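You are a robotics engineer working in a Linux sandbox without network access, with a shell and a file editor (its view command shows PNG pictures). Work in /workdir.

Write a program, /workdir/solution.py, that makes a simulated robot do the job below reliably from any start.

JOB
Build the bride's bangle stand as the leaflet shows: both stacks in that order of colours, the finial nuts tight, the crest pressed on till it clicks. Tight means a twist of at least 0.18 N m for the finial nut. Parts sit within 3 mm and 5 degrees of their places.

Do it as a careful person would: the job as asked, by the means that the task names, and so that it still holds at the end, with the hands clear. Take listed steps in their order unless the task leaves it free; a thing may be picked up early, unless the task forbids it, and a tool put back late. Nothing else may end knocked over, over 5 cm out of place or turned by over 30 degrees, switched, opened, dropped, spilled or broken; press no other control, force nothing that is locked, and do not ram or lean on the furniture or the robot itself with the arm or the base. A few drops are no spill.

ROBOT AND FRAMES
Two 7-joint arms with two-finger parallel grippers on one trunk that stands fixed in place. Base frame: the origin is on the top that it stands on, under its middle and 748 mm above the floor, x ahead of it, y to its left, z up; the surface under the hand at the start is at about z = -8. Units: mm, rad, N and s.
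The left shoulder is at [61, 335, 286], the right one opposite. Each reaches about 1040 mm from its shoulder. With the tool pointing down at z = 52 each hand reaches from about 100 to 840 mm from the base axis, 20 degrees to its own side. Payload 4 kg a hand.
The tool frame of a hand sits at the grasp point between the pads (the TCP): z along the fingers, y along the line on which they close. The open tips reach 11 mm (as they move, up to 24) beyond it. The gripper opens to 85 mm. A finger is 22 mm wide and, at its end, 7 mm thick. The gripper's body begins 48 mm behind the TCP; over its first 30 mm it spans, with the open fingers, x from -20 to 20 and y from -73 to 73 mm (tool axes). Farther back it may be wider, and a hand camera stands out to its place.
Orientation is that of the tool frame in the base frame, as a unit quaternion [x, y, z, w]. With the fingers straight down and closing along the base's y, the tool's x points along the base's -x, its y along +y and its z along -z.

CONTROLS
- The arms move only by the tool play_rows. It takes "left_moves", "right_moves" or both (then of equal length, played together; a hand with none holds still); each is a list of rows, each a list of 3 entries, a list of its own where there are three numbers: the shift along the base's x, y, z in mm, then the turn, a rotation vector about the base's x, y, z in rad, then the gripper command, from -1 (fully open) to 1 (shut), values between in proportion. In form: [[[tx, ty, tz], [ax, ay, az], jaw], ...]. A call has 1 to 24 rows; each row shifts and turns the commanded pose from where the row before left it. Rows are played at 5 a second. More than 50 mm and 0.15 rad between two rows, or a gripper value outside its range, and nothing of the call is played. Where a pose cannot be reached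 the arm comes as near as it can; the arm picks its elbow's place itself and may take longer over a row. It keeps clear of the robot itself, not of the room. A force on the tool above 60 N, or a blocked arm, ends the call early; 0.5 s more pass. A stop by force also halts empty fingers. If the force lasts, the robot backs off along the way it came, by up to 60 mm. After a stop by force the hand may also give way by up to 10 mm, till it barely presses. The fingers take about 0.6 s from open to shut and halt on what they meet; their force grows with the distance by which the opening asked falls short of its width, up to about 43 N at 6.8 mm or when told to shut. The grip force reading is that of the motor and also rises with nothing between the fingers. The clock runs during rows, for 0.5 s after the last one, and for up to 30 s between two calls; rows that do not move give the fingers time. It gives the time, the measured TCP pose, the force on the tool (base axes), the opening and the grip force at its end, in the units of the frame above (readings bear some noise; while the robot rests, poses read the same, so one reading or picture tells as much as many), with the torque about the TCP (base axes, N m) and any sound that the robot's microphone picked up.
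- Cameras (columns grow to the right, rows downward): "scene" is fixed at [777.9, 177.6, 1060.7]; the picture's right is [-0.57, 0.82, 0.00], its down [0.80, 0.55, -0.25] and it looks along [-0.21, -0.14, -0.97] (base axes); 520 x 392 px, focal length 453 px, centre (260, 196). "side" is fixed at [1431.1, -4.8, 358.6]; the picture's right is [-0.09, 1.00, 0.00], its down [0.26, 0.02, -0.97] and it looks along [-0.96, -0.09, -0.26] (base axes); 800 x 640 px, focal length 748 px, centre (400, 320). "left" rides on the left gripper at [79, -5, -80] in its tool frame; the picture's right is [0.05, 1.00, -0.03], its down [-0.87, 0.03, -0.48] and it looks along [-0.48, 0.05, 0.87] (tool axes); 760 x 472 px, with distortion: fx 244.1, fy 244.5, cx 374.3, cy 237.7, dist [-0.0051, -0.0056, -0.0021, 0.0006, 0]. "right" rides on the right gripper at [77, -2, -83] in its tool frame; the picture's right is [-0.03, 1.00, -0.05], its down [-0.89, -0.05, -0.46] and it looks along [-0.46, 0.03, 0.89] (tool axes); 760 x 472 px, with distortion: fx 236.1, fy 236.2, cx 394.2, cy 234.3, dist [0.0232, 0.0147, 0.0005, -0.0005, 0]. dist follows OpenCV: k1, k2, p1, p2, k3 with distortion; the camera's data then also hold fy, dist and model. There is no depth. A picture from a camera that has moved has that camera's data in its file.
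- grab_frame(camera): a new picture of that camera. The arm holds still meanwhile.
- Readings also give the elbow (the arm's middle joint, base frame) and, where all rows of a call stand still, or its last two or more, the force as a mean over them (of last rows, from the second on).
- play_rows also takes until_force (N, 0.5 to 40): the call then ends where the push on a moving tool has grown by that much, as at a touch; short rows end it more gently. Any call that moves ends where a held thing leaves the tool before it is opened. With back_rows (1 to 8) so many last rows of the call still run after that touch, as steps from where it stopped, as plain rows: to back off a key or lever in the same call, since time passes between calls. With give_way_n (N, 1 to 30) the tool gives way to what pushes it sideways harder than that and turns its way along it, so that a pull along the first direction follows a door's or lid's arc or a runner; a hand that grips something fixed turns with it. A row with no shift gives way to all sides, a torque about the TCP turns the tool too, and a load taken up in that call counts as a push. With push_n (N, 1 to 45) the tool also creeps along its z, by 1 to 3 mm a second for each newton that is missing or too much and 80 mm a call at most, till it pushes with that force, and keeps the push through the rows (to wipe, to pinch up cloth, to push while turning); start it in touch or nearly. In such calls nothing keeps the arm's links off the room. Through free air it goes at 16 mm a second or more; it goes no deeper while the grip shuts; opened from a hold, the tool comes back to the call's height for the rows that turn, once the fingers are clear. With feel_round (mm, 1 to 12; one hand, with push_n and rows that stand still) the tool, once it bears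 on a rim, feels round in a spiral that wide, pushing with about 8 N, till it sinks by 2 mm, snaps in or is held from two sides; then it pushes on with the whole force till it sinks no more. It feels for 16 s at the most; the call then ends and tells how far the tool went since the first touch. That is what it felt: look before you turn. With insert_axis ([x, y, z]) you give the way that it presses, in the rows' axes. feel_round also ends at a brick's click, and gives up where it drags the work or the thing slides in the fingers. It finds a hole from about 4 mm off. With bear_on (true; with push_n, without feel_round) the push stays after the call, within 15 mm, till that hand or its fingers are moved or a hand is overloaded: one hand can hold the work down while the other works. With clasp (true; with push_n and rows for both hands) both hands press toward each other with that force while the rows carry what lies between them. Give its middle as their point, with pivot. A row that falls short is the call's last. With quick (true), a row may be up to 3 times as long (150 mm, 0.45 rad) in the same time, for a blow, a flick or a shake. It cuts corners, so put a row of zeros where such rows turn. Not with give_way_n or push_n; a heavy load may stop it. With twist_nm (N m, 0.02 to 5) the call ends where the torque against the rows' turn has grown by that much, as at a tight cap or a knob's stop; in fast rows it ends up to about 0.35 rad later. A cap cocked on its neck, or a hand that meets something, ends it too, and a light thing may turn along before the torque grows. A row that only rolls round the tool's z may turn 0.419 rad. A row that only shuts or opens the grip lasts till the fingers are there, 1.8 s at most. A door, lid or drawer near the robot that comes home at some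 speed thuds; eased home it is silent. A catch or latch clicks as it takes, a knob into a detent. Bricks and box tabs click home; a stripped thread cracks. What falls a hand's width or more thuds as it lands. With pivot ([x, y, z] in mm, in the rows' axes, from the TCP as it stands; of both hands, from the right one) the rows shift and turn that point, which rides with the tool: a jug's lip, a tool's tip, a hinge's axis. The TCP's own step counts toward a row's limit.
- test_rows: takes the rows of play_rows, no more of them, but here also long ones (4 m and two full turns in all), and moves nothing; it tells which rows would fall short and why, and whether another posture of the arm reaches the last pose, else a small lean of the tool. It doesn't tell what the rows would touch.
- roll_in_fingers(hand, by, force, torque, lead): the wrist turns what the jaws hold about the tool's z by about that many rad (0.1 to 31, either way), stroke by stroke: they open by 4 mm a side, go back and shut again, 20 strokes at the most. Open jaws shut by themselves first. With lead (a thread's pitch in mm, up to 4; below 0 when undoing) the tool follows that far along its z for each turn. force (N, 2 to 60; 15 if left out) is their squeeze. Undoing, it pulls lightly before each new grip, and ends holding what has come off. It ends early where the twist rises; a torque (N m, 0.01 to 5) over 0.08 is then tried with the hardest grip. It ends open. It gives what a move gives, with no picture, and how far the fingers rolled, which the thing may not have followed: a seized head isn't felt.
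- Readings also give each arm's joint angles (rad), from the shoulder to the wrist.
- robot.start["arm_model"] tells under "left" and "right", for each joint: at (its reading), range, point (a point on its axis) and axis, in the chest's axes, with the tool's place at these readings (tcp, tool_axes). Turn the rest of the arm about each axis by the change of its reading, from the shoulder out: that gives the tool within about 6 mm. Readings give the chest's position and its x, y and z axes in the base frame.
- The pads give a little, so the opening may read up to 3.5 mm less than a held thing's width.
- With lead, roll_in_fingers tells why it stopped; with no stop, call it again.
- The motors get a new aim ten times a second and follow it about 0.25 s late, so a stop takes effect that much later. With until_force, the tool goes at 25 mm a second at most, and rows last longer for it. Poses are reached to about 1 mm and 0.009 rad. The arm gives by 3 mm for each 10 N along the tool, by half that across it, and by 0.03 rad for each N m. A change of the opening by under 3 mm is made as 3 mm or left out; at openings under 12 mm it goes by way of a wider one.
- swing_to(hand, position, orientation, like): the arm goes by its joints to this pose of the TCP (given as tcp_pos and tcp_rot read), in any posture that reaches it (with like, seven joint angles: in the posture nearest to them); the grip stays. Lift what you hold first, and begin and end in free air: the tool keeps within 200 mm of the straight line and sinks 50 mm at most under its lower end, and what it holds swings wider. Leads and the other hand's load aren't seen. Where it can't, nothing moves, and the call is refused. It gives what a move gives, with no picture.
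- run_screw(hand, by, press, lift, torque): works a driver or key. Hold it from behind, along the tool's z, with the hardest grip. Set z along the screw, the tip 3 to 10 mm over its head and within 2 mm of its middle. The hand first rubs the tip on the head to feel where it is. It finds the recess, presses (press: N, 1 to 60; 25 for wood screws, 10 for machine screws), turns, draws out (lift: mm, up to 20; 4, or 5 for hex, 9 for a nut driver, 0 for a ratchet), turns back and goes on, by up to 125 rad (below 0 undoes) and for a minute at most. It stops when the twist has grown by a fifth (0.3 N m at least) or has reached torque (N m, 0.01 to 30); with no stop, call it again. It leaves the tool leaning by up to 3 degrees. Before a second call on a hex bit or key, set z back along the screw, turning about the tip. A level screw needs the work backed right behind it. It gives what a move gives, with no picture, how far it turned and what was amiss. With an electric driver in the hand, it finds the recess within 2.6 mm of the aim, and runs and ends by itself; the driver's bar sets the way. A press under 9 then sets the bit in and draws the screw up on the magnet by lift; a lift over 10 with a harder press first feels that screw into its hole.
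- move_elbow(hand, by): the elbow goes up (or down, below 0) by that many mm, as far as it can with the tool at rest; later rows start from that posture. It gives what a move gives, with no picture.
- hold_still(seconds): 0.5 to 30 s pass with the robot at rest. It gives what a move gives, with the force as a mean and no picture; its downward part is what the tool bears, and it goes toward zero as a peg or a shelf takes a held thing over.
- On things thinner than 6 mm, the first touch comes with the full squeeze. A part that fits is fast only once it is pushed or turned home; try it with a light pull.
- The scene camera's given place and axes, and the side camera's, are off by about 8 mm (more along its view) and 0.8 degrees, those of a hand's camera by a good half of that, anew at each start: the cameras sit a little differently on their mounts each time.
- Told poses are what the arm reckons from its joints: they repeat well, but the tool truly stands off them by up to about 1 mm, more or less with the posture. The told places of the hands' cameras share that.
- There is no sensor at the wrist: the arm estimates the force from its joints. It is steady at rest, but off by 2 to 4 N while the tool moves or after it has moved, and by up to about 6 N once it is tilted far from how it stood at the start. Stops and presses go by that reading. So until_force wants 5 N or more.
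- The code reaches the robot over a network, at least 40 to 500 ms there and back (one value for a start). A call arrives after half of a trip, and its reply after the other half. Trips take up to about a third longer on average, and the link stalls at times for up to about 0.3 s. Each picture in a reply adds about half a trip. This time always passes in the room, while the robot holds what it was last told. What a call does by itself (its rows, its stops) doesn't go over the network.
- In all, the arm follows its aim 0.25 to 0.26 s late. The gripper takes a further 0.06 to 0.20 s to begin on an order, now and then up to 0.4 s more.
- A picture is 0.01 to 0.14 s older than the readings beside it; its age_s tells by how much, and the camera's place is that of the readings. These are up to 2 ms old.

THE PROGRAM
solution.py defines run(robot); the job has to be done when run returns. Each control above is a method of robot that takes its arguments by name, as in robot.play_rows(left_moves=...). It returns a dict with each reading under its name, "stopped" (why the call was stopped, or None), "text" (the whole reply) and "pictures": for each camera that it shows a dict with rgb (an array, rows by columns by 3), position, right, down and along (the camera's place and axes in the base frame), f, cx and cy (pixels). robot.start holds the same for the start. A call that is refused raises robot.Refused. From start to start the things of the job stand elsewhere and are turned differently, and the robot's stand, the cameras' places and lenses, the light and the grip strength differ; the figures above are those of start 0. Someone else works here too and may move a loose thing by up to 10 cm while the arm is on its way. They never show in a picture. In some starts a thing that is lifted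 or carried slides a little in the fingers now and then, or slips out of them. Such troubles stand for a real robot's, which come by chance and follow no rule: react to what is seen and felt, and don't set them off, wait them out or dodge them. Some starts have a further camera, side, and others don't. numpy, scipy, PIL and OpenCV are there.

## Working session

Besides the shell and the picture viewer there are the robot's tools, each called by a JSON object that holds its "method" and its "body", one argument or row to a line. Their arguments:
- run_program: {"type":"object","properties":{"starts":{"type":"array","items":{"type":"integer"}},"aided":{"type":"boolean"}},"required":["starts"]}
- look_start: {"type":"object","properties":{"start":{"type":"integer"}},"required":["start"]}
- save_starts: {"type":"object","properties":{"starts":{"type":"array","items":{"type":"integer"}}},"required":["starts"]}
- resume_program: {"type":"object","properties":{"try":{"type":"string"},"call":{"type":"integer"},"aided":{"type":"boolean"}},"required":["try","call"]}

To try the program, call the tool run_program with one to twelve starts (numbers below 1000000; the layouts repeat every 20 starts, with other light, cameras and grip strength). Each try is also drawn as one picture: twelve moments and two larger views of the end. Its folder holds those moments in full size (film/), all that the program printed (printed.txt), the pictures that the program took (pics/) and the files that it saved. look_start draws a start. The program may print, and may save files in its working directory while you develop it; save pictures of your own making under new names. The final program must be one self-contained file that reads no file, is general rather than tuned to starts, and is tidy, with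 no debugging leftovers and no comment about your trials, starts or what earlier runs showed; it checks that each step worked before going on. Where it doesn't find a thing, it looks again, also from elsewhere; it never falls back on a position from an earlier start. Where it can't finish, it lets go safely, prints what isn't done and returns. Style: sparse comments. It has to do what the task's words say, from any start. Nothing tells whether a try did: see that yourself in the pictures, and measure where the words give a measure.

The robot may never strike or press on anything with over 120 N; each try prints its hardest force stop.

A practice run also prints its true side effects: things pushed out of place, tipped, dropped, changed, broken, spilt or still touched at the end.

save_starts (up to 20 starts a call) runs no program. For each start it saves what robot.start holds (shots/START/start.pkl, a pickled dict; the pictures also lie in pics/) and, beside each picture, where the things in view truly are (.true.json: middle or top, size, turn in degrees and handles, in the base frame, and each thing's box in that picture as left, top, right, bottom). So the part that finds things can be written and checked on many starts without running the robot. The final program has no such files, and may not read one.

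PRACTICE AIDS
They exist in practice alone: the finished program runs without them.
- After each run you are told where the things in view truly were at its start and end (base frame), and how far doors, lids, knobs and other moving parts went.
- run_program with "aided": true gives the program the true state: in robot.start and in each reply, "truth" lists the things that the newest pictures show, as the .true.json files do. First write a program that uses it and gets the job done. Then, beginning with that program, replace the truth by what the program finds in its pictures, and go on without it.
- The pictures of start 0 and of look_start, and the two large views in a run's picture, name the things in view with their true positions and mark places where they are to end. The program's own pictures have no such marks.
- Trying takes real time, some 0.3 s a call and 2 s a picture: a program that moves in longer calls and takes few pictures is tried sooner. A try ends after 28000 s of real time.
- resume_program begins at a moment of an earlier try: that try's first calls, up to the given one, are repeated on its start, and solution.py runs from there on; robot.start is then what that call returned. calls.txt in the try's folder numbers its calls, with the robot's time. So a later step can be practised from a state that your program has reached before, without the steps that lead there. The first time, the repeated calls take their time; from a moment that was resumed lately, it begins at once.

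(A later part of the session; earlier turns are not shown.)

```bash
cd /workdir && ls -la . src exp runs && wc -l src/*.py && cat build.py && cat exp/e3.py
```

```text
.:
total 220
drwxr-xr-x  9 agent agent   4096 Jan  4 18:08 .
drwxr-xr-x 22 root  root    4096 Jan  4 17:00 ..
-rw-r--r--  1 agent agent    441 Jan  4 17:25 build.py
-rw-r--r--  1 agent agent   3751 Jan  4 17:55 dev.py
drwxr-xr-x  2 agent agent   4096 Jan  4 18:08 exp
-rw-r--r--  1 agent agent   1386 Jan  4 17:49 fake.py
-rw-r--r--  1 agent agent    556 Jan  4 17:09 mont.py
drwxr-xr-x  2 agent agent   4096 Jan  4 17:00 pics
drwxr-xr-x 14 agent agent   4096 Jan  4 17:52 runs
drwxr-xr-x 22 agent agent   4096 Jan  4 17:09 shots
-rw-r--r--  1 agent agent 109834 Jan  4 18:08 solution.py
drwxr-xr-x  2 agent agent   4096 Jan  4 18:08 src
drwxr-xr-x  3 agent agent   4096 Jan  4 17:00 start0
-rw-r--r--  1 agent agent    994 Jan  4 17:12 t1.py
-rw-r--r--  1 agent agent   1373 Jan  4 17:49 t10.py
-rw-r--r--  1 agent agent    440 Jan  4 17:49 t11.py
-rw-r--r--  1 agent agent    134 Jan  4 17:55 t12.py
-rw-r--r--  1 agent agent    531 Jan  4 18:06 t13.py
-rw-r--r--  1 agent agent   1227 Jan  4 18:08 t14.py
-rw-r--r--  1 agent agent    542 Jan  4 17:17 t2.py
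-rw-r--r--  1 agent agent    962 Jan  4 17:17 t3.py
-rw-r--r--  1 agent agent   1110 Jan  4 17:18 t4.py
-rw-r--r--  1 agent agent   1270 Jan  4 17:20 t5.py
-rw-r--r--  1 agent agent    962 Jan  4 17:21 t6.py
-rw-r--r--  1 agent agent    408 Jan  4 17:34 t7.py
-rw-r--r--  1 agent agent    891 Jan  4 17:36 t8.py
-rw-r--r--  1 agent agent   3671 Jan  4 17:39 t9.py
drwxr-xr-x  2 agent agent   4096 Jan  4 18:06 v

exp:
total 20
drwxr-xr-x 2 agent agent 4096 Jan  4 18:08 .
drwxr-xr-x 9 agent agent 4096 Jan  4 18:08 ..
-rw-r--r-- 1 agent agent 3320 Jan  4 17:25 e1.py
-rw-r--r-- 1 agent agent  309 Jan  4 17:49 e2.py
-rw-r--r-- 1 agent agent  605 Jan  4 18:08 e3.py

runs:
total 56
drwxr-xr-x 14 agent agent 4096 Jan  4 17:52 .
drwxr-xr-x  9 agent agent 4096 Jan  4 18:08 ..
drwxr-xr-x  4 agent agent 4096 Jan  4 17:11 002_start0
drwxr-xr-x  4 agent agent 4096 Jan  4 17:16 003_start0
drwxr-xr-x  4 agent agent 4096 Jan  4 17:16 003_start12
drwxr-xr-x  4 agent agent 4096 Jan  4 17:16 003_start17
drwxr-xr-x  4 agent agent 4096 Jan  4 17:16 003_start4
drwxr-xr-x  4 agent agent 4096 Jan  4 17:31 004_start0
drwxr-xr-x  4 agent agent 4096 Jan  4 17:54 005_start20
drwxr-xr-x  4 agent agent 4096 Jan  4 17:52 005_start21
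drwxr-xr-x  4 agent agent 4096 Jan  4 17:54 005_start22
drwxr-xr-x  4 agent agent 4096 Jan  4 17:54 005_start23
drwxr-xr-x  4 agent agent 4096 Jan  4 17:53 005_start24
drwxr-xr-x  4 agent agent 4096 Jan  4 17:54 005_start25

src:
total 144
drwxr-xr-x 2 agent agent  4096 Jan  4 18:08 .
drwxr-xr-x 9 agent agent  4096 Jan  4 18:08 ..
-rw-r--r-- 1 agent agent  2300 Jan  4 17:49 a_geom.py
-rw-r--r-- 1 agent agent  2378 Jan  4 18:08 a_zdev.py
-rw-r--r-- 1 agent agent  4299 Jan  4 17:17 b_kin.py
-rw-r--r-- 1 agent agent  8429 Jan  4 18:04 c_cam.py
-rw-r--r-- 1 agent agent  8747 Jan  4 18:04 d_shape.py
-rw-r--r-- 1 agent agent  4987 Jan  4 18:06 d_zparts.py
-rw-r--r-- 1 agent agent  7303 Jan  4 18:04 e_fit.py
-rw-r--r-- 1 agent agent 28625 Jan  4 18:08 f_scene.py
-rw-r--r-- 1 agent agent 16476 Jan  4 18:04 g_arm.py
-rw-r--r-- 1 agent agent  6423 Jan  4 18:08 h_cell.py
-rw-r--r-- 1 agent agent  9142 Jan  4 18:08 i_grasp.py
-rw-r--r-- 1 agent agent 10120 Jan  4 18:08 j_job.py
   102 src/a_geom.py
    26 src/a_zdev.py
    80 src/b_kin.py
   166 src/c_cam.py
   207 src/d_shape.py
    88 src/d_zparts.py
   149 src/e_fit.py
   535 src/f_scene.py
   317 src/g_arm.py
   143 src/h_cell.py
   180 src/i_grasp.py
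   203 src/j_job.py
  2196 total
import glob,sys,re
final='final' in sys.argv
main=[a for a in sys.argv[1:] if a.endswith('.py')]
s=''.join(open(f).read() for f in sorted(glob.glob('/workdir/src/[a-y]_*.py'))+(main or ['/workdir/src/z_main.py']))
if final: s=''.join(l for l in s.splitlines(True) if '#DEV' not in l); s=re.sub(r'\n{4,}','\n\n\n',s).rstrip()+'\n'
open('/workdir/solution.py','w').write(s); compile(s,'solution.py','exec'); print(len(s.splitlines()),'lines')
def run(robot):
    job=Job(Spy(robot)); c=job.cell
    try:
        job.order=c.read_leaflet(c.survey()); log(job.order,{k:len(c.scene.of(k)) for k in WANTED}); job.save(0)
        steps=[(job.fit_roll,x) for x in (-POST_OFFSET,POST_OFFSET)]+[(job.fit_ring,x,k) for k in range(2) for x in (-POST_OFFSET,POST_OFFSET)]+[(job.fit_bar,)]+[(lambda: job.stand_up(job.choose('nut')),)]
        for k,(f,*a) in enumerate(steps):
            f(*a); job.save(k+1)
    except Exception: log(traceback.format_exc()); print(traceback.format_exc()[-400:])
    log(time.process_time(), resource.getrusage(0).ru_maxrss)
```

```bash
cd /workdir && cat src/a_geom.py src/a_zdev.py src/b_kin.py src/c_cam.py
```

```text
"""Builds the bangle stand: rolls, two stacks of bangles, cross bar, finial nuts and crest."""
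import functools
import itertools
from dataclasses import dataclass

import cv2
import numpy as np
from scipy import ndimage
from scipy.optimize import least_squares
from scipy.sparse import coo_matrix
from scipy.sparse.csgraph import connected_components
from scipy.spatial.transform import Rotation

HANDS = ("left", "right")
EX, EY, EZ = np.eye(3)
DOWN = np.diag([-1.0, 1.0, -1.0])


class Trouble(Exception):
    """A step did not work."""


class NoWay(Trouble):
    """An arm cannot get to where it is wanted."""


# ---------------------------------------------------------------- geometry

def norm(v):
    return np.linalg.norm(v, axis=-1)


def unit(v):
    v = np.asarray(v, float)
    return v / np.maximum(norm(v), 1e-9)[..., None]


def turn(axis, degrees):
    return Rotation.from_rotvec(unit(axis) * np.radians(degrees)).as_matrix()


def rotvec(R):
    return Rotation.from_matrix(R).as_rotvec()


def rotmat(w):
    return Rotation.from_rotvec(w).as_matrix()


def angle(a, b):
    return np.degrees(np.arccos(np.clip(np.sum(unit(a) * unit(b), -1), -1, 1)))


def turn_onto(a, b):
    """The smallest rotation that takes direction a to direction b."""
    axis = np.cross(unit(a), unit(b))
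    if norm(axis) < 1e-8:
        axis = np.cross(a, [0.6, 0.7, 0.3])
    return turn(axis, angle(a, b))


def pose(p=(0, 0, 0), R=None):
    T = np.eye(4)
    T[:3, 3] = p
    if R is not None:
        T[:3, :3] = R
    return T


def frame(p, z, x):
    z = unit(z)
    y = unit(np.cross(z, x))
    return pose(p, np.column_stack([np.cross(y, z), y, z]))


def inv(T):
    return pose(-T[:3, :3].T @ T[:3, 3], T[:3, :3].T)


def apply(T, points):
    return np.asarray(points, float) @ T[:3, :3].T + T[:3, 3]


def shifted(T, by):
    return pose(by) @ T


def blend(A, B, t):
    w = rotvec(B[:3, :3] @ A[:3, :3].T)
    return pose(A[:3, 3] + t * (B[:3, 3] - A[:3, 3]), rotmat(t * w) @ A[:3, :3])


def gap(A, B):
    """Distance (mm) and angle (degrees) between two poses."""
    return norm(A[:3, 3] - B[:3, 3]), np.degrees(norm(rotvec(B[:3, :3] @ A[:3, :3].T)))


def circle(n):
    a = (np.arange(n) + 0.5) * 2 * np.pi / n
    return np.column_stack([np.cos(a), np.sin(a), np.zeros(n)])


import pickle, time, os, traceback, resource #DEV
np.set_printoptions(precision=2, suppress=True, linewidth=200); cv2.setNumThreads(1) #DEV
_T0 = time.time(); _D = {'n': 0, 't': 0, 'f': None, 'calls': 0} #DEV
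def log(*a): #DEV
    print(f"[{_D['calls']} {_D['t']:.0f}s {time.time() - _T0:.0f}r]", *[round(float(x), 2) if isinstance(x, (float, np.floating)) else x for x in a], file=_D['f'], flush=True) #DEV
def keep_view(arm, picture, view): #DEV
    view.n = _D['calls'] #DEV
    with open('views.pkl', 'ab') as f: pickle.dump(dict(n=view.n, hand=arm.name, mount=arm.mount, cast=arm.cast, T=arm.T, width=arm.width, q=arm.q, hold=arm.hold, load=arm.load and arm.load.kind, things=[(t.kind, t.T) for t in arm.cell.obstacles()], size=arm.cell.scene.size), f) #DEV
class Spy: #DEV
    def __init__(self, robot): self.r = robot; self.start = robot.start; self.Refused = robot.Refused; _D['f'] = open('log.txt', 'w'); self.g = open('replies.txt', 'w') #DEV
    def __getattr__(self, name): #DEV
        def f(**kw): #DEV
            _D['calls'] += 1; r = getattr(self.r, name)(**kw); _D['t'] = r.get('t', _D['t']) #DEV
            print('#', _D['calls'], name, {k: (len(v), np.sum([x[0] for x in v], 0), v[-1][2]) if k.endswith('moves') else v for k, v in kw.items() if k not in ('like', 'orientation')}, '\n', r['text'] if name != 'grab_frame' else '', file=self.g, flush=True) #DEV
            return r #DEV
        return f #DEV
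def dump_scene(S): return dict(size=S.size, top=S.top, wood=S.wood, rests=S.bar_rests, things=[(t.kind, t.T, t.body.bounds.high, t.berth, t.quality, t in S.fitted) for t in S.things]) #DEV
def load_scene(S, d): #DEV
    S.things = [t for t in S.things if t.kind in ('table', 'robot')]; S.resize(d['size']); S.top = d['top']; S.wood = d.get('wood'); S.bar_rests = d.get('rests'); S.fitted = [] #DEV
    for kind, T, high, berth, q, fitted in d['things']: #DEV
        if kind == 'table': S.table.T = T #DEV
        if kind in ('table', 'robot', 'rest'): continue #DEV
        body = S.kit[kind] if kind in S.kit else make_sheet(high[0] / 210) if kind == 'leaflet' else make_easel(S.leaflet, 0).body if kind == 'easel' else Body(Prism(rectangle(*high[:2]), 0, high[2])) #DEV
        t = Thing(kind, body, T, berth, q); S.things.append(t); S.fitted += [t] * fitted #DEV
        if kind in ('base', 'leaflet'): setattr(S, kind, t) #DEV
    return S #DEV
# ---------------------------------------------------------------- kinematics

class Chain:
    """Kinematics of one arm; all methods take batches."""

    def __init__(self, model, chest):
        self.limits = np.array(model["range"])
        self.points = apply(chest, model["point"])
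        self.axes = unit(np.array(model["axis"]) @ chest[:3, :3].T)
        self.tool = chest @ frame(model["tcp"], *np.array(model["tool_axes"])[[2, 0]])
        points, axes, tool = self.forward(-np.array([model["at"]]))
        self.points, self.axes, self.tool = points[0], axes[0], tool[0]
        self.signs = np.sign(self.axes[:, 1] + self.axes[:, 2])
        z = self.points[:, 2]
        self.shoulder = np.append(self.points[0, :2], z[1])
        self.lengths = z[3] - z[1], z[5] - z[3], self.tool[2, 3] - z[5]

    def forward(self, q):
        n = len(q)
        R, t = np.tile(np.eye(3), (n, 1, 1)), np.zeros((n, 3))
        points, axes = np.empty((n, 7, 3)), np.empty((n, 7, 3))
        for j in range(7):
            points[:, j], axes[:, j] = R @ self.points[j] + t, R @ self.axes[j]
            R = R @ rotmat(q[:, j, None] * self.axes[j])
            t = points[:, j] - R @ self.points[j]
        T = np.tile(np.eye(4), (n, 1, 1))
        T[:, :3, :3], T[:, :3, 3] = R, t
        return points, axes, T @ self.tool

    def settle(self, q, T, steps=6):
        """The postures near q that put the tool at T."""
        q = np.array(q, float)
        for _ in range(steps):
            points, axes, now = self.forward(q)
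            miss = np.concatenate([(T[..., :3, 3] - now[:, :3, 3]) / 300,
                                   rotvec(T[..., :3, :3] @ now[:, :3, :3].swapaxes(1, 2))], 1)
            J = np.concatenate([np.cross(axes, now[:, None, :3, 3] - points) / 300, axes], 2)
            step = J @ np.linalg.solve(J.swapaxes(1, 2) @ J + 1e-4 * np.eye(6), miss[..., None])
            q += np.clip(step[..., 0], -0.4, 0.4)
        return q

    def postures(self, T, swivels=(0, -20, 20, -40, 40, -60, 60, -80, 80)):
        """Rough postures (poses x choices x 7) over the elbow's swivel and both wrist bends."""
        upper, lower, tool = self.lengths
        n = len(T)
        swivel = np.radians(np.tile(swivels, n))
        T = np.repeat(T, len(swivels), 0)
        wrist = T[:, :3, 3] - tool * T[:, :3, 2] - self.shoulder
        d, u = norm(wrist), unit(wrist)
        q4 = np.arccos(np.clip((d * d - upper ** 2 - lower ** 2) / (2 * upper * lower), -1, 1))
        lean = np.arctan2(lower * np.sin(q4), upper + lower * np.cos(q4))[:, None]
        up = unit(EZ - u * u[:, 2:])
        out = np.cos(swivel)[:, None] * up + np.sin(swivel)[:, None] * np.cross(u, up)
        e = np.cos(lean) * u + np.sin(lean) * out
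        q1, q2 = np.arctan2(e[:, 1], e[:, 0]), np.arccos(np.clip(e[:, 2], -1, 1))
        back = np.sum(e[:, :2] * u[:, :2], 1) < 0
        q1, q2 = np.where(back, q1 - np.pi * np.sign(q1), q1), np.where(back, -q2, q2)
        R = Rotation.from_euler("ZY", np.column_stack([q1, q2]))
        bend = R.inv().apply(np.sin(lean) * u - np.cos(lean) * out)
        q3 = np.arctan2(bend[:, 1], bend[:, 0])
        R = R * Rotation.from_euler("ZY", np.column_stack([q3, q4]))
        W = R.inv().as_matrix() @ T[:, :3, :3] @ self.tool[:3, :3].T
        q = np.column_stack([q1, q2, q3, q4, np.arctan2(W[:, 1, 2], W[:, 0, 2]),
                             np.arccos(np.clip(W[:, 2, 2], -1, 1)), np.arctan2(W[:, 2, 1], -W[:, 2, 0])])
        flipped = q * [1, 1, 1, 1, 1, -1, 1] - np.pi * np.sign(q) * [0, 0, 0, 0, 1, 0, 1]
        return np.concatenate([q.reshape(n, -1, 7), flipped.reshape(n, -1, 7)], 1) * self.signs

    def margin(self, q):
        """Distance (rad) from the nearest joint limit or from the stretched elbow."""
        room = np.minimum(q - self.limits[:, 0], self.limits[:, 1] - q).min(-1)
        return np.minimum(room, q[..., 3] - 0.3)

    def strain(self, q):
        """How awkward a posture is."""
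        room = np.minimum(q - self.limits[:, 0], self.limits[:, 1] - q)
        return (6 * np.sum(np.maximum(0.55 - room, 0) ** 2, -1) + 0.25 * q[..., 2] ** 2
                + 4 * np.maximum(0.45 - abs(q[..., 5]), 0) + 3 * np.maximum(0.8 - q[..., 3], 0)
                + 0.05 * q[..., 4] ** 2 + 3 * np.maximum(0.2 - abs(q[..., 1]), 0))


# ---------------------------------------------------------------- cameras

class View:
    """A picture with its camera; mount corrects the told place of the camera."""

    def __init__(self, picture, mount=None, cast=0.0):
        self.cast = cast
        self.rgb = np.ascontiguousarray(picture["rgb"], np.uint8)
        self.told = frame(picture["position"], picture["along"], picture["right"])
        self.f = np.array([picture["f"], picture.get("fy", picture["f"])])
        self.centre = np.array([picture["cx"], picture["cy"]]) - PIXEL_MIDDLE
        self.dist = np.array(picture.get("dist", np.zeros(5)), float)
        self.size = np.array(self.rgb.shape[1::-1])
        self.open = np.ones(self.rgb.shape[:2], np.uint8)
        self.remount(np.eye(4) if mount is None else mount)

    def remount(self, mount):
        self.T = self.told @ mount
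        self.eye = self.T[:3, 3]

    def project(self, points):
        c = (np.asarray(points, float) - self.eye) @ self.T[:3, :3]
        depth = np.maximum(c[..., 2], 1e-3)
        x, y = np.clip(c[..., 0] / depth, -20, 20), np.clip(c[..., 1] / depth, -20, 20)
        k1, k2, p1, p2, k3 = self.dist
        r2 = np.minimum(x * x + y * y, 4.5)
        k = 1 + r2 * (k1 + r2 * (k2 + r2 * k3))
        xy = np.stack([x * k + 2 * p1 * x * y + p2 * (r2 + 2 * x * x),
                       y * k + 2 * p2 * x * y + p1 * (r2 + 2 * y * y)], -1)
        return xy * self.f + self.centre

    def rays(self, pixels):
        xy = (np.asarray(pixels, float).reshape(-1, 1, 2) - self.centre) / self.f
        xy = cv2.undistortPointsIter(xy, np.eye(3), self.dist, None, None, (cv2.TERM_CRITERIA_COUNT, 20, 0))[:, 0]
        return unit(np.column_stack([xy, np.ones(len(xy))])) @ self.T[:3, :3].T

    def on_level(self, pixels, z):
        rays = self.rays(pixels)
        return self.eye + rays * (z - self.eye[2]) / rays[:, 2:]

    def blot(self, mask, corners):
        """Clears the pixels of the mask that a convex solid covers."""
        depth = (corners - self.eye) @ self.T[:3, 2] - 20
        front, back = depth > 0, depth <= 0
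        if front.any():
            share = (depth[front, None] / (depth[front, None] - depth[back]))[..., None]
            cuts = corners[front, None] * (1 - share) + corners[back] * share
            pixels = self.project(np.vstack([corners[front], cuts.reshape(-1, 3)]))
            cv2.fillConvexPoly(mask, cv2.convexHull(np.round(pixels).astype(np.int32)), 0)

    def cover(self, body, T):
        """Marks the pixels that a held body covers."""
        for solid in body.solids:
            for corners in solid.convex_parts():
                self.blot(self.open, apply(T, corners))
        self.open = cv2.erode(self.open, np.ones((5, 5)))

    def hide(self, tool, width):
        """Marks the pixels that the camera's own gripper covers."""
        h, tip = width / 2, tip_reach(width)
        pieces = [(11.3, [(h - 0.3, tip), (h + 7.5, tip), (h - 0.3, tip - 40), (h + 7.5, tip - 40)]),
                  (8.0, [(h + 5, tip - 5), (h + 15, tip - 5), (h + 5, tip - 45), (h + 16, tip - 45)]),
                  (16.0, [(h, tip - 38), (h + 36, tip - 38), (h / 2 + 56, -90), (30, -90)]),
                  (20.5, [(h + 1, tip - 40), (h + 14, tip - 38), (5, -77), (25, -90)]),
                  (17.0, [(0, -46), (24, -47), (43, -70), (43, -90), (0, -90)])]
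        for (x, outline), sign in itertools.product(pieces, (-1, 1)):
            corners = [(side * x, sign * y, z) for y, z in outline for side in (-1, 1)]
            self.blot(self.open, apply(tool, corners))
        self.open = cv2.erode(self.open, np.ones((3, 3)))

    def sample(self, pixels, image=None):
        """Colours at a 2-D array of pixels, and whether each is in plain view."""
        pixels = pixels.astype(np.float32)
        colours = cv2.remap(self.rgb if image is None else image, pixels, None, cv2.INTER_LINEAR,
                            borderMode=cv2.BORDER_REPLICATE)
        return colours, cv2.remap(self.open, pixels, None, cv2.INTER_NEAREST) > 0


PIXEL_MIDDLE = 0.5


def landmarks(view):
    """SIFT features of the view turned to look straight down: rays in camera axes, descriptors."""
    f, half = 300.0, 440
    u, v = np.meshgrid(*[(np.arange(1.5, 2 * half, 4) - half) / f] * 2)
    pixels = cv2.resize(np.float32(view.project(view.eye + np.stack([u, -v, -np.ones_like(u)], -1))), None, fx=4, fy=4)
    image, seen = view.sample(pixels)
    seen &= norm((pixels - view.centre) / view.f) < 1.5
    mask = cv2.erode(seen.astype(np.uint8), np.ones((13, 13)), borderValue=0)
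    left, top, columns, rows = cv2.boundingRect(seen.astype(np.uint8))
    window = np.s_[top:top + rows, left:left + columns]
    sift = cv2.SIFT_create(1200, contrastThreshold=0.02, enable_precise_upscale=True)
    keys, descriptors = sift.detectAndCompute(cv2.cvtColor(image, cv2.COLOR_RGB2GRAY)[window], mask[window])
    if not keys:
        return np.zeros((0, 3)), np.zeros((0, 128), np.float32)
    small = np.array([k.size < 14 for k in keys])
    uv = (np.array([k.pt for k in keys]) + (left, top) - half) / f
    rays = unit(np.column_stack([uv[:, 0], -uv[:, 1], -np.ones(len(uv))]))
    return (rays @ view.T[:3, :3])[small], descriptors[small]


def intersect(eyes, rays, track):
    """For each track, the point nearest to its rays."""
    P = np.eye(3) - rays[:, :, None] * rays[:, None]
    A, b = np.zeros((track.max() + 1, 3, 3)), np.zeros((track.max() + 1, 3, 1))
    np.add.at(A, track, P)
    np.add.at(b, track, P @ eyes[..., None])
    return np.linalg.solve(A + 1e-9 * np.eye(3), b)[..., 0]


def link_landmarks(views, slack):
    """Tracks of features seen in several views: view index, track index and ray of each sighting."""
    marks = [view.marks for view in views]
    first = np.cumsum([0] + [len(m[0]) for m in marks])
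    links = []
    for i, j in itertools.combinations(range(len(views)), 2):
        base = views[j].eye - views[i].eye
        if norm(base) < 30 or min(len(marks[i][0]), len(marks[j][0])) < 5:
            continue
        a, b = marks[i][0] @ views[i].T[:3, :3].T, marks[j][0] @ views[j].T[:3, :3].T
        unlike = np.sqrt(np.maximum(2 - 2 * unit(np.sqrt(marks[i][1])) @ unit(np.sqrt(marks[j][1])).T, 0))
        unlike[abs(unit(np.cross(a, base)) @ b.T) > slack] = 0.6
        best, rows = unlike.argmin(1), np.arange(len(a))
        second = np.partition(unlike, 1, 1)[:, 1]
        good = (unlike.argmin(0)[best] == rows) & (unlike[rows, best] < np.minimum(0.75 * second, 0.4))
        links.append(np.column_stack([first[i] + rows[good], first[j] + best[good]]))
    links = np.concatenate(links)
    graph = coo_matrix((np.ones(len(links)), links.T), shape=(first[-1],) * 2)
    track = connected_components(graph, directed=False)[1]
    index = np.repeat(np.arange(len(views)), np.diff(first))
    rays = np.concatenate([m[0] for m in marks])
    return index, track, rays


def calibrate(views, mount):
    """Finds how the camera truly sits on the hand. Returns that and the features' places."""
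    x = np.concatenate([mount[:3, 3], 300 * rotvec(mount[:3, :3])])
    told = np.array([view.told for view in views])

    def misses(x):
        T = (told @ pose(x[:3], rotmat(x[3:] / 300)))[index]
        eyes, world = T[:, :3, 3], (T[:, :3, :3] @ rays[..., None])[..., 0]
        points = intersect(eyes, world, track)
        return 240 * (unit(points[track] - eyes) - world), points

    for view in views:
        if not hasattr(view, "marks"):
            view.marks = landmarks(view)
    for slack, limit in ((0.05, 7.0), (0.012, 1.8)):
        index, track, rays = link_landmarks(views, slack)
        keep = np.bincount(track)[track] > 1
        for cut in (4 * limit, limit, None):
            keep &= np.bincount(track, keep)[track] > 1
            index, rays, track = index[keep], rays[keep], np.unique(track[keep], return_inverse=True)[1]
            if len(track) < 60:
                raise Trouble("too few features to find the camera's place")
            keep = norm(misses(x)[0]) < (cut or np.inf)
        x = least_squares(lambda x: np.append(misses(x)[0], 0.1 * x), x, loss="soft_l1", f_scale=0.4).x
        mount = pose(x[:3], rotmat(x[3:] / 300))
        for view in views:
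            view.remount(mount)
    miss, points = misses(x)
    calibrate.info = (x, len(track), np.median(norm(miss)), index, track, rays) #DEV
    return mount, points[np.bincount(track) > 2]
```

```bash
cd /workdir && cat src/d_shape.py src/d_zparts.py src/e_fit.py
```

```text
# ---------------------------------------------------------------- shapes

def polygon_distance(corners, points):
    """Signed distance of 2-D points from a polygon."""
    side = np.roll(corners, -1, 0) - corners
    x, y = points[:, None, 0] - corners[:, 0], points[:, None, 1] - corners[:, 1]
    t = np.clip((x * side[:, 0] + y * side[:, 1]) / np.sum(side ** 2, 1), 0, 1)
    distance = np.sqrt(((x - t * side[:, 0]) ** 2 + (y - t * side[:, 1]) ** 2).min(1))
    crossing = ((y >= 0) != (y >= side[:, 1])) & ((side[:, 0] * y > side[:, 1] * x) == (side[:, 1] > 0))
    return np.where(crossing.sum(1) % 2, -distance, distance)


def corner_distance(d):
    return norm(np.maximum(d, 0)) + np.minimum(d.max(-1), 0)


def edge_pieces(a, b, left, right, sharp):
    """Short pieces of the edges from a to b: middle, run, both faces' normals, whether a crease shows."""
    a, b, left, right = np.broadcast_arrays(*np.atleast_2d(a, b, left, right))
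    n = int(norm(b - a).max() / 4.5) + 1
    return [np.column_stack([a + (b - a) * (i + 0.5) / n, (b - a) / n, left, right, np.full(len(a), sharp)])
            for i in range(n)]


def drawn_line(points, normal):
    """Edge pieces of a closed line on a face."""
    return np.concatenate([piece for a, b in zip(points, np.roll(points, -1, 0))
                           for piece in edge_pieces(a, b, normal, normal, True)])


class Box:
    def __init__(self, low, high):
        self.low, self.high = np.array(low, float), np.array(high, float)

    def distance(self, points):
        return corner_distance(np.maximum(self.low - points, points - self.high))

    def corners(self):
        return np.array(list(itertools.product(*zip(self.low, self.high))))

    def convex_parts(self):
        return [self.corners()]

    def edges(self):
        return np.zeros((0, 13))


class Lathe(Box):
    """A solid turned about z from (radius, z) corners, counter-clockwise."""

    def __init__(self, profile, at=(0, 0, 0), steps=48):
        self.profile, self.at, self.steps = np.array(profile, float), np.array(at, float), steps
        r, z = self.profile.T
        self.section = self.profile if r.min() else np.vstack([self.profile, self.profile[-2:0:-1] * [-1, 1]])
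        super().__init__(self.at + [-r.max(), -r.max(), z.min()], self.at + [r.max(), r.max(), z.max()])

    def distance(self, points):
        p = points - self.at
        return polygon_distance(self.section, np.column_stack([norm(p[:, :2]), p[:, 2]]))

    def corners(self):
        return np.concatenate([self.at + r * circle(24) + z * EZ for r, z in self.profile])

    def convex_parts(self):
        if self.profile[:, 0].min() < 15:
            return [self.corners()]
        cuts = self.corners().reshape(-1, 24, 3).swapaxes(0, 1)
        return np.concatenate([cuts, np.roll(cuts, 1, 0)], 1)

    def edges(self):
        here = circle(self.steps)
        ahead = np.roll(here, -1, 0)
        run = unit(np.roll(self.profile, -1, 0) - self.profile)
        faces = [unit(here + ahead) * dz - EZ * dr for dr, dz in run]
        pieces = []
        for i, ((r, z), (r2, z2)) in enumerate(zip(self.profile, np.roll(self.profile, -1, 0))):
            start = self.at + r * here + z * EZ
            if r:
                pieces += edge_pieces(start, np.roll(start, -1, 0), faces[i - 1], faces[i], run[i - 1] @ run[i] < 0.5)
            if z2 > z:
                pieces += edge_pieces(start, self.at + r2 * here + z2 * EZ, np.roll(faces[i], 1, 0), faces[i], False)
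        return np.concatenate(pieces)


class Prism(Box):
    """A counter-clockwise outline drawn out between two levels; axes are the columns of R."""

    def __init__(self, outline, bottom, top, R=np.eye(3)):
        self.outline, self.levels, self.R = np.array(outline, float), (bottom, top), R
        self.rims = [np.insert(self.outline, 2, z, 1) @ R.T for z in self.levels]
        super().__init__(np.min(self.rims, (0, 1)), np.max(self.rims, (0, 1)))

    def distance(self, points):
        p = points @ self.R
        height = np.maximum(self.levels[0] - p[:, 2], p[:, 2] - self.levels[1])
        return corner_distance(np.column_stack([polygon_distance(self.outline, p), height]))

    def corners(self):
        return np.concatenate(self.rims)

    def edges(self):
        low, high = self.rims
        up = self.R[:, 2]
        faces = unit(np.cross(low - np.roll(low, 1, 0), up))
        pieces = []
        for i, face in enumerate(faces):
            pieces += edge_pieces(low[i - 1], low[i], face, -up, True)
            pieces += edge_pieces(high[i - 1], high[i], face, up, True)
            pieces += edge_pieces(low[i - 1], high[i - 1], faces[i - 1], face, False)
        return np.concatenate(pieces)


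class Body:
    """A union of solids, with lines drawn on them."""

    def __init__(self, *solids, lines=()):
        self.solids = solids
        self.bounds = Box(np.min([s.low for s in solids], 0), np.max([s.high for s in solids], 0))
        self.edges = np.concatenate([s.edges() for s in solids] + list(lines))
        self.skin = self.edges[np.unique(np.round(self.edges[:, :3] / 9), axis=0, return_index=True)[1], :3]

    def distance(self, points, within):
        """Signed distance; only a lower bound beyond `within`."""
        d = self.bounds.distance(points)
        near = np.flatnonzero(d < within)
        d[near] = np.inf
        for solid in self.solids if len(near) else ():
            part = Box.distance(solid, points[near])
            close = part < within
            part[close] = solid.distance(points[near[close]])
            d[near] = np.minimum(d[near], part)
        return d


@dataclass(eq=False)
class Thing:
    kind: str
    body: Body
    T: np.ndarray
    berth: float = 0.0
    quality: float = 0.0

    @property
    def p(self):
        return self.T[:3, 3]

    @property
    def axis(self):
        return self.T[:3, 2]

    @property
    def middle(self):
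        return apply(self.T, (self.body.bounds.low + self.body.bounds.high) / 2)

    @property
    def reach(self):
        return norm(self.body.bounds.high - self.body.bounds.low) / 2

    def distance(self, points, within=30.0):
        return self.body.distance((points - self.p) @ self.T[:3, :3], within)


def clearance(centres, radii, things, cap=30.0):
    """The least room between each set of spheres (sets x spheres x 3) and the things, less their berth."""
    flat, flat_radii = centres.reshape(-1, 3), np.broadcast_to(radii, centres.shape[:2]).ravel()
    room = np.full(len(flat), cap)
    for thing in things:
        offset = flat - thing.middle
        near = np.flatnonzero(np.einsum("ij,ij->i", offset, offset) < (thing.reach + cap + flat_radii) ** 2)
        if len(near):
            room[near] = np.minimum(room[near], thing.distance(flat[near], cap + 25) - flat_radii[near] - thing.berth)
    return room.reshape(centres.shape[:2]).min(1)


def room_above(tools, spheres, things, rises, cap=12.0):
    """Clearance of the spheres at each tool pose (rows) raised by each height (columns)."""
    centres = carried(tools, spheres[:, :3])[:, None] + np.outer(rises, EZ)[:, None]
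    return clearance(centres.reshape(-1, len(spheres), 3), spheres[:, 3], things, cap).reshape(len(tools), -1)


def carried(T, points):
    """Points of a frame at each of several poses."""
    return points @ T[:, :3, :3].swapaxes(1, 2) + T[:, None, :3, 3]


def tip_reach(width):
    """How far the finger tips stand beyond the TCP."""
    return np.sqrt(57.5 ** 2 - (width / 2 - 5.5) ** 2) - 33.0


def hand_spheres(width):
    """Spheres (x, y, z, radius) that cover gripper, camera and wrist, in tool axes."""
    h, tip = width / 2, tip_reach(width)
    crank = np.radians(38.5 - 0.54 * width)
    knuckle = np.array([30.6 + 31.8 * np.cos(crank), -81 + 31.8 * np.sin(crank)])
    side = [(x, h + y, tip - 0.5, 0.5) for x in (-10.5, 0, 10.5) for y in (0.5, 6.5)]
    side += [(x, h + 3.5, tip - z, 3.5) for x in (-7.5, 0, 7.5) for z in (3.5, 10, 17, 25, 34)]
    side += [(x, h + 8.5, tip - z, 5.5) for x in (-2.5, 2.5) for z in (11, 19, 27, 35)]
    side += [(x, *yz, 11) for x in (-5, 5) for yz in np.linspace([h + 23, tip - 48], knuckle, 4)]
    side += [(x, *yz, 7.5) for x in (-13, 0, 13) for yz in np.linspace([h + 8, tip - 45], [13, -77], 5)[:4]]
    side += [(0, 12, -63, 16), (0, 26, -74, 16), (0, 14, -88, 23), (81, 11, -97, 24)]
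    middle = [(55, 0, -108, 13)] + [(*25 * c[:2], -113, 15) for c in circle(8)]
    middle += [(0, 0, -z, 40) for z in (135, 165, 195, 225, 255)] + [(0, 0, -z, 50) for z in (285, 310)]
    middle += [(58 * np.cos(a), 58 * np.sin(a), -150, 22) for a in np.radians([-60, -36, -12, 12, 36, 60])]
    return np.vstack([side, np.multiply(side, [1, -1, 1, 1]), middle])


# ---------------------------------------------------------------- the kit, at unit size (mm)

GROUND = ("table", "tray")
COLOURS = ("gold", "red", "white", "green")
RING_HEIGHT = {"gold": 16.8, "red": 13.8, "white": 13.2, "green": 13.2}
RING_RADIUS, ROLL_RADIUS, ROLL_LENGTH = 28.7, 23.6, 94.2
PLATE_TOP, POST_OFFSET, POST_TOP = 19.6, 50.5, 132.6
BAR_HALF = np.array([69.5, 13.1, 4.7])
BAR_TOP = PLATE_TOP + ROLL_LENGTH + 2 * BAR_HALF[2]
NUT_RADIUS, NUT_BELLY = 12.3, 14.0
PIN_LENGTH, COLLAR_RADIUS, COLLAR_HEIGHT, CREST_HEIGHT = 8.4, 8.3, 8.4, 47.5
LEAF_HALF, LEAF_WIDEST = np.array([17.0, 2.5]), 22.5
TRAY_HALF, TRAY_HEIGHT = np.array([138.0, 120.0]), 8.0
LEAFLET_HALF, LEAFLET_SLOPE, LEAFLET_MIDDLE = np.array([210.0, 150.0]), 60.0, 135.0
LEAFLET_ICONS = [(28, 110), (109, 110), (190, 110), (-132, 22), (-52, 22), (28, 22)]


def rectangle(x, y, corner=0.0):
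    a = np.linspace(0, np.pi / 2, 7 if corner else 1)
    quarter = np.column_stack([x - corner + corner * np.cos(a), y - corner + corner * np.sin(a)])
    return np.vstack([quarter, quarter[::-1] * [-1, 1], -quarter, quarter[::-1] * [1, -1]])


def rosette(centre, petals, root, widest, half_width, tip):
    petal = np.array([(root, 0, 0), (widest, -half_width, 0), (tip, 0, 0), (widest, half_width, 0)])
    return [petal @ turn(EZ, 360 * i / petals) + centre for i in range(petals)]


def make_kit(s):
    """The parts' bodies at size s."""
    def lathe(profile, steps, x=0.0):
        return Lathe(s * np.array(profile), (s * x, 0, 0), steps)

    def tube(inner, outer, height, bevel_r, bevel_z):
        h = height / 2
        return lathe([(inner, -h), (outer - bevel_r, -h), (outer, bevel_z - h), (outer, h - bevel_z),
                      (outer - bevel_r, h), (inner, h)], 48)

    def drawn(lines, normal=EZ):
        return [drawn_line(s * line, normal) for line in lines]

    kit = {colour: Body(tube(25.1, RING_RADIUS, height, 0.8, 0.8)) for colour, height in RING_HEIGHT.items()}
    kit["roll"] = Body(tube(4.6, ROLL_RADIUS, ROLL_LENGTH, 5.0, 4.0))
    posts = (-POST_OFFSET, POST_OFFSET)
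    post = [(0, PLATE_TOP), (3.65, PLATE_TOP), (3.65, POST_TOP - 1), (2.7, POST_TOP), (0, POST_TOP)]
    kit["tip"] = Body(lathe([(r, max(z - POST_TOP, -16)) for r, z in post], 16))
    kit["base"] = Body(Prism(s * rectangle(102, 48.5, 39), s * 5, s * (PLATE_TOP - 1)),
                       *[lathe(post, 16, x) for x in posts],
                       lines=drawn([p for x in posts for p in rosette((x, 0, PLATE_TOP), 16, 10.5, 27.5, 5.2, 39)]))
    x, y, z = BAR_HALF
    holes = [circle(16) * r + (at, 0, z) for at, r in ((-POST_OFFSET, 4.5), (0, 3.6), (POST_OFFSET, 4.5))]
    flowers = [p for at in posts for p in rosette((at / 2, 0, z), 8, 2.4, 6.4, 2.2, 9.6)]
    kit["bar"] = Body(Prism(s * rectangle(x, y), -s * z, s * z), lines=drawn(holes * 2 + flowers))
    kit["nut"] = Body(lathe([(0, 10), (3.6, 10), (3.6, 0), (10.4, 0), (10.4, 2.8), (8.5, 4.8), (NUT_RADIUS, 9),
                             (NUT_RADIUS, 18.8), (0, 31.8)], 24))
    leaf = np.array([(6.5, COLLAR_HEIGHT), (LEAF_HALF[0], LEAF_WIDEST), (12.1, 36.3), (0, CREST_HEIGHT)])
    jewel = [line for side in (-1, 1) for line in
             drawn([circle(14)[:, [0, 2, 1]] * (3.5, 0, 6) + (0, 2.9 * side, 27.5)], side * EY)]
    kit["crest"] = Body(lathe([(0, -PIN_LENGTH), (1.6, -PIN_LENGTH), (2.9, 1.6 - PIN_LENGTH), (2.9, 0), (COLLAR_RADIUS, 0),
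                               (COLLAR_RADIUS, COLLAR_HEIGHT), (0, COLLAR_HEIGHT)], 20),
                        Prism(s * np.vstack([leaf, leaf[-2::-1] * [-1, 1]]), -LEAF_HALF[1] * s, LEAF_HALF[1] * s, turn(EX, 90)),
                        lines=jewel)
    kit["holder"] = Body(lathe([(3.4, 0), (12.3, 0), (12.3, 9.4), (3.4, 9.4)], 24))
    return kit


def make_sheet(s):
    """The leaflet's sheet with the lines between its panels."""
    lines = [[(-201, y, 0), (201, y, 0)] for y in (119.5, 32.3, -55.5, -143.3)]
    lines += [[(x, 119.5, 0), (x, -55.5, 0)] for x in np.linspace(-201, 201, 6)]
    return Body(Prism(s * rectangle(*LEAFLET_HALF), -1.5, 0),
                lines=[np.concatenate(edge_pieces(*s * np.array(line), EZ, EZ, True)) for line in lines])


def make_easel(leaflet, table):
    ground = frame(np.append(leaflet.p[:2], table), EZ, leaflet.T[:3, 0])
    strut = Prism([(-75, 0), (85, 0), (45, 200)], -175, 175, np.array([EY, EZ, EX]).T)
    return Thing("easel", Body(Box((-212, -80, 0), (212, 110, 6)), strut), ground, berth=2.0)


def make_fixtures(shoulders):
    """The camera mast and the arms' feet."""
    mast = Body(Lathe([(0, -20), (55, -20), (55, 10), (49, 10), (49, 90), (0, 90)]), Box((-45, -30, 75), (85, 30, 130)),
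                Prism([(-35, 100), (22, 100), (-150, 900), (-215, 900)], -20, 20, turn(EX, 90)))
    foot = Body(Box((-62, -62, -20), (62, 62, 6)), Lathe([(0, 0), (48, 0), (48, 200), (58, 250), (58, 345), (0, 345)]))
    return [Thing("robot", mast, pose(), 6.0)] + [Thing("robot", foot, pose((*at[:2], 0)), 8.0) for at in shoulders]


# ---------------------------------------------------------------- fitting shapes to pictures

def structure(view):
    """Per pixel, the structure tensor (xx, xy, yy) of the log colours, in units of the grain."""
    image = cv2.GaussianBlur(cv2.log(view.rgb.astype(np.float32) + 25), (0, 0), 0.6)
    gx, gy = cv2.Scharr(image, -1, 1, 0, scale=1 / 32), cv2.Scharr(image, -1, 0, 1, scale=1 / 32)
    tensor = cv2.merge([cv2.transform(product, np.ones((1, 3))) for product in (gx * gx, gx * gy, gy * gy)])
    grain = np.sqrt(np.median(tensor[::3, ::3, ::2].sum(2)[view.open[::3, ::3] > 0]))
    return tensor / np.float32(0.02 + 1.2 * grain) ** 2


gradients = functools.lru_cache(maxsize=10)(structure)


def edge_strength(view, pixels, normals):
    """Contrast across the normals, the share of the gradient that lies along them, and what is in view."""
    t, seen = view.sample(pixels, gradients(view))
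    nx, ny = normals[..., 0], normals[..., 1]
    across = np.maximum(t[..., 0] * nx * nx + 2 * t[..., 1] * nx * ny + t[..., 2] * ny * ny, 0)
    return np.sqrt(across), across / (t[..., 0] + t[..., 2] + 1e-6), seen


def edge_evidence(strength, share):
    return strength ** 2 / (strength ** 2 + 1) * share ** 3


def hidden(points, eye, thing, skip=0.5):
    """Which points the thing hides from the eye."""
    local, eye = apply(inv(thing.T), points), apply(inv(thing.T), eye)
    rays = unit(eye - local) + 1e-9
    covered = np.zeros(len(points), bool)
    for solid in thing.body.solids:
        a, b = (solid.low - local) / rays, (solid.high - local) / rays
        enter = np.maximum(np.minimum(a, b).max(1), skip)
        leave = np.minimum(np.maximum(a, b).min(1), norm(eye - local))
        through = np.flatnonzero((enter < leave) & ~covered)
        t = enter[through]
        while len(through):
            d = solid.distance(local[through] + t[:, None] * rays[through])
            covered[through[d < -0.25]] = True
            t = t + np.maximum(d, 1.0 + 0.04 * (t - enter[through]))
            going = (d >= -0.25) & (t < leave[through])
            through, t = through[going], t[going]
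    return covered


def outline(thing, view, others=(), most=220):
    """The thing's edges as the view shows them: points and runs in the thing's frame, shares of the whole."""
    edges = thing.body.edges
    sight = unit(apply(inv(thing.T), view.eye) - edges[:, :3])
    a, b = np.sum(edges[:, 6:9] * sight, 1), np.sum(edges[:, 9:12] * sight, 1)
    drawn = ((a > 0) != (b > 0)) | ((np.minimum(a, b) > 0.12) & (edges[:, 12] > 0))
    edges = edges[drawn]
    points = apply(thing.T, edges[:, :3])
    run = np.cumsum(norm(np.cross(edges[:, 3:6], sight[drawn])) / norm(points - view.eye))
    chosen = np.unique(np.searchsorted(run, (np.arange(most) + 0.5) * run[-1] / most))
    length = np.maximum(np.diff(run, prepend=0)[chosen], run[-1] / most)
    edges, points = edges[chosen], points[chosen]
    shown = ~hidden(points, view.eye, thing)
    whole = length[shown].sum()
    shown &= view.sample(view.project(points)[None])[1][0]
    for other in others:
        if shown.any():
            shown[shown] = ~hidden(points[shown], view.eye, other, 3.0)
    return edges[shown, :3], unit(edges[shown, 3:6]), length[shown] / max(whole, 1e-6)


def on_picture(view, T, points, runs):
    pixels = view.project(apply(T, points))
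    along = unit(view.project(apply(T, points + 0.1 * runs)) - pixels)
    return pixels, along[:, ::-1] * [1, -1]


def in_the_way(thing, views, others):
    """Those of the others that may hide some of the thing."""
    sights = np.concatenate([np.linspace(thing.middle, view.eye, 16) for view in views])
    return [other for other in others if other is not thing and other.kind not in GROUND
            and other.distance(sights, 0).min() < 0.75 * thing.reach + 5]


def match(thing, views, shifts=np.zeros((1, 3)), others=(), most=90):
    """How well the pictures show the thing's outline (0 to 1) at each shift of its place."""
    total, weight = np.zeros(len(shifts)), 0.25
    for view in views:
        points, runs, lengths = outline(thing, view, others, most)
        if len(points):
            pixels, normals = on_picture(view, thing.T, points, runs)
            slopes = view.project(apply(thing.T, points) + np.eye(3)[:, None]) - pixels
            strength, share, seen = edge_strength(view, pixels + np.tensordot(shifts, slopes, 1), np.float32(normals))
            total += np.where(seen, edge_evidence(strength, share), 0.2) @ lengths
            weight += lengths.sum()
    return total / weight


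SIZED = np.eye(7)
FREE, ROUND, SHIFT, LEVEL = SIZED[:6], SIZED[:5], SIZED[:3], SIZED[[0, 1, 2, 5]]


def nudged(T, x):
    return T @ pose(x[:3], rotmat(x[3:6] / 25))


def find_edges(view, pixels, normals, reach):
    """Offset of the likeliest edge along each normal, and how sure it is."""
    steps = np.arange(-reach - 0.5, reach + 0.6, 0.5)
    strength, share, seen = edge_strength(view, pixels[:, None] + steps[:, None] * normals[:, None], normals[:, None])
    strength = ndimage.gaussian_filter1d(strength, 1.0, axis=1, mode="nearest")
    before, here, after = strength[:, :-2], strength[:, 1:-1], strength[:, 2:]
    evidence = (edge_evidence(strength, share) * seen)[:, 1:-1] * (here > before) * (here >= after)
    best = np.arange(len(pixels)), np.argmax(evidence * here ** 0.15 * np.exp(-0.8 * (steps[1:-1] / reach) ** 2), 1)
    fine = 0.25 * (after - before)[best] / np.maximum((2 * here - before - after)[best], 1e-6)
    return steps[1:-1][best[1]] + np.clip(fine, -0.25, 0.25), evidence[best]


def fit(thing, views, freedom=FREE, others=(), reaches=(4, 3, 2, 1.5, 1.5), stiffness=0.02):
    """Moves the thing till its edges lie on the pictures'. Returns the factor by which it should grow.

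    Each row of freedom is a way it may move: shift and turn in its own axes, and growth.
    """
    others = in_the_way(thing, views, others)
    moved, growth = np.zeros(len(freedom)), 1.0
    spring = np.diag(np.broadcast_to(stiffness, len(freedom)))
    for reach in reaches:
        slopes, offsets, weights = [], [], []
        for view in views:
            points, runs, lengths = outline(thing, view, others)
            if len(points) < 4:
                continue
            points = points * growth
            pixels, normals = on_picture(view, thing.T, points, runs)
            offset, evidence = find_edges(view, pixels, normals, reach)
            tried = np.array([apply(nudged(thing.T, x), points * (1 + x[6] / 50)) for x in 0.1 * freedom])
            slopes.append(10 * np.sum((view.project(tried) - pixels) * normals, -1).T)
            offsets.append(offset)
            weights.append(30 * evidence * lengths)
        if not slopes:
            break
        J, offset, weight = map(np.concatenate, (slopes, offsets, weights))
        x = np.zeros(len(freedom))
        for spread in np.geomspace(0.8 * reach, 0.3 * reach, 6):
            w = weight / (1 + ((offset - J @ x) / spread) ** 2) ** 1.5
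            x = np.linalg.solve((J.T * w) @ J + spring, (J.T * w) @ offset - spring @ moved)
        moved += x
        thing.T = nudged(thing.T, x @ freedom)
        growth = 1 + (moved @ freedom)[6] / 50
    thing.quality = match(thing, views, others=others, most=220)[0]
    return growth
```

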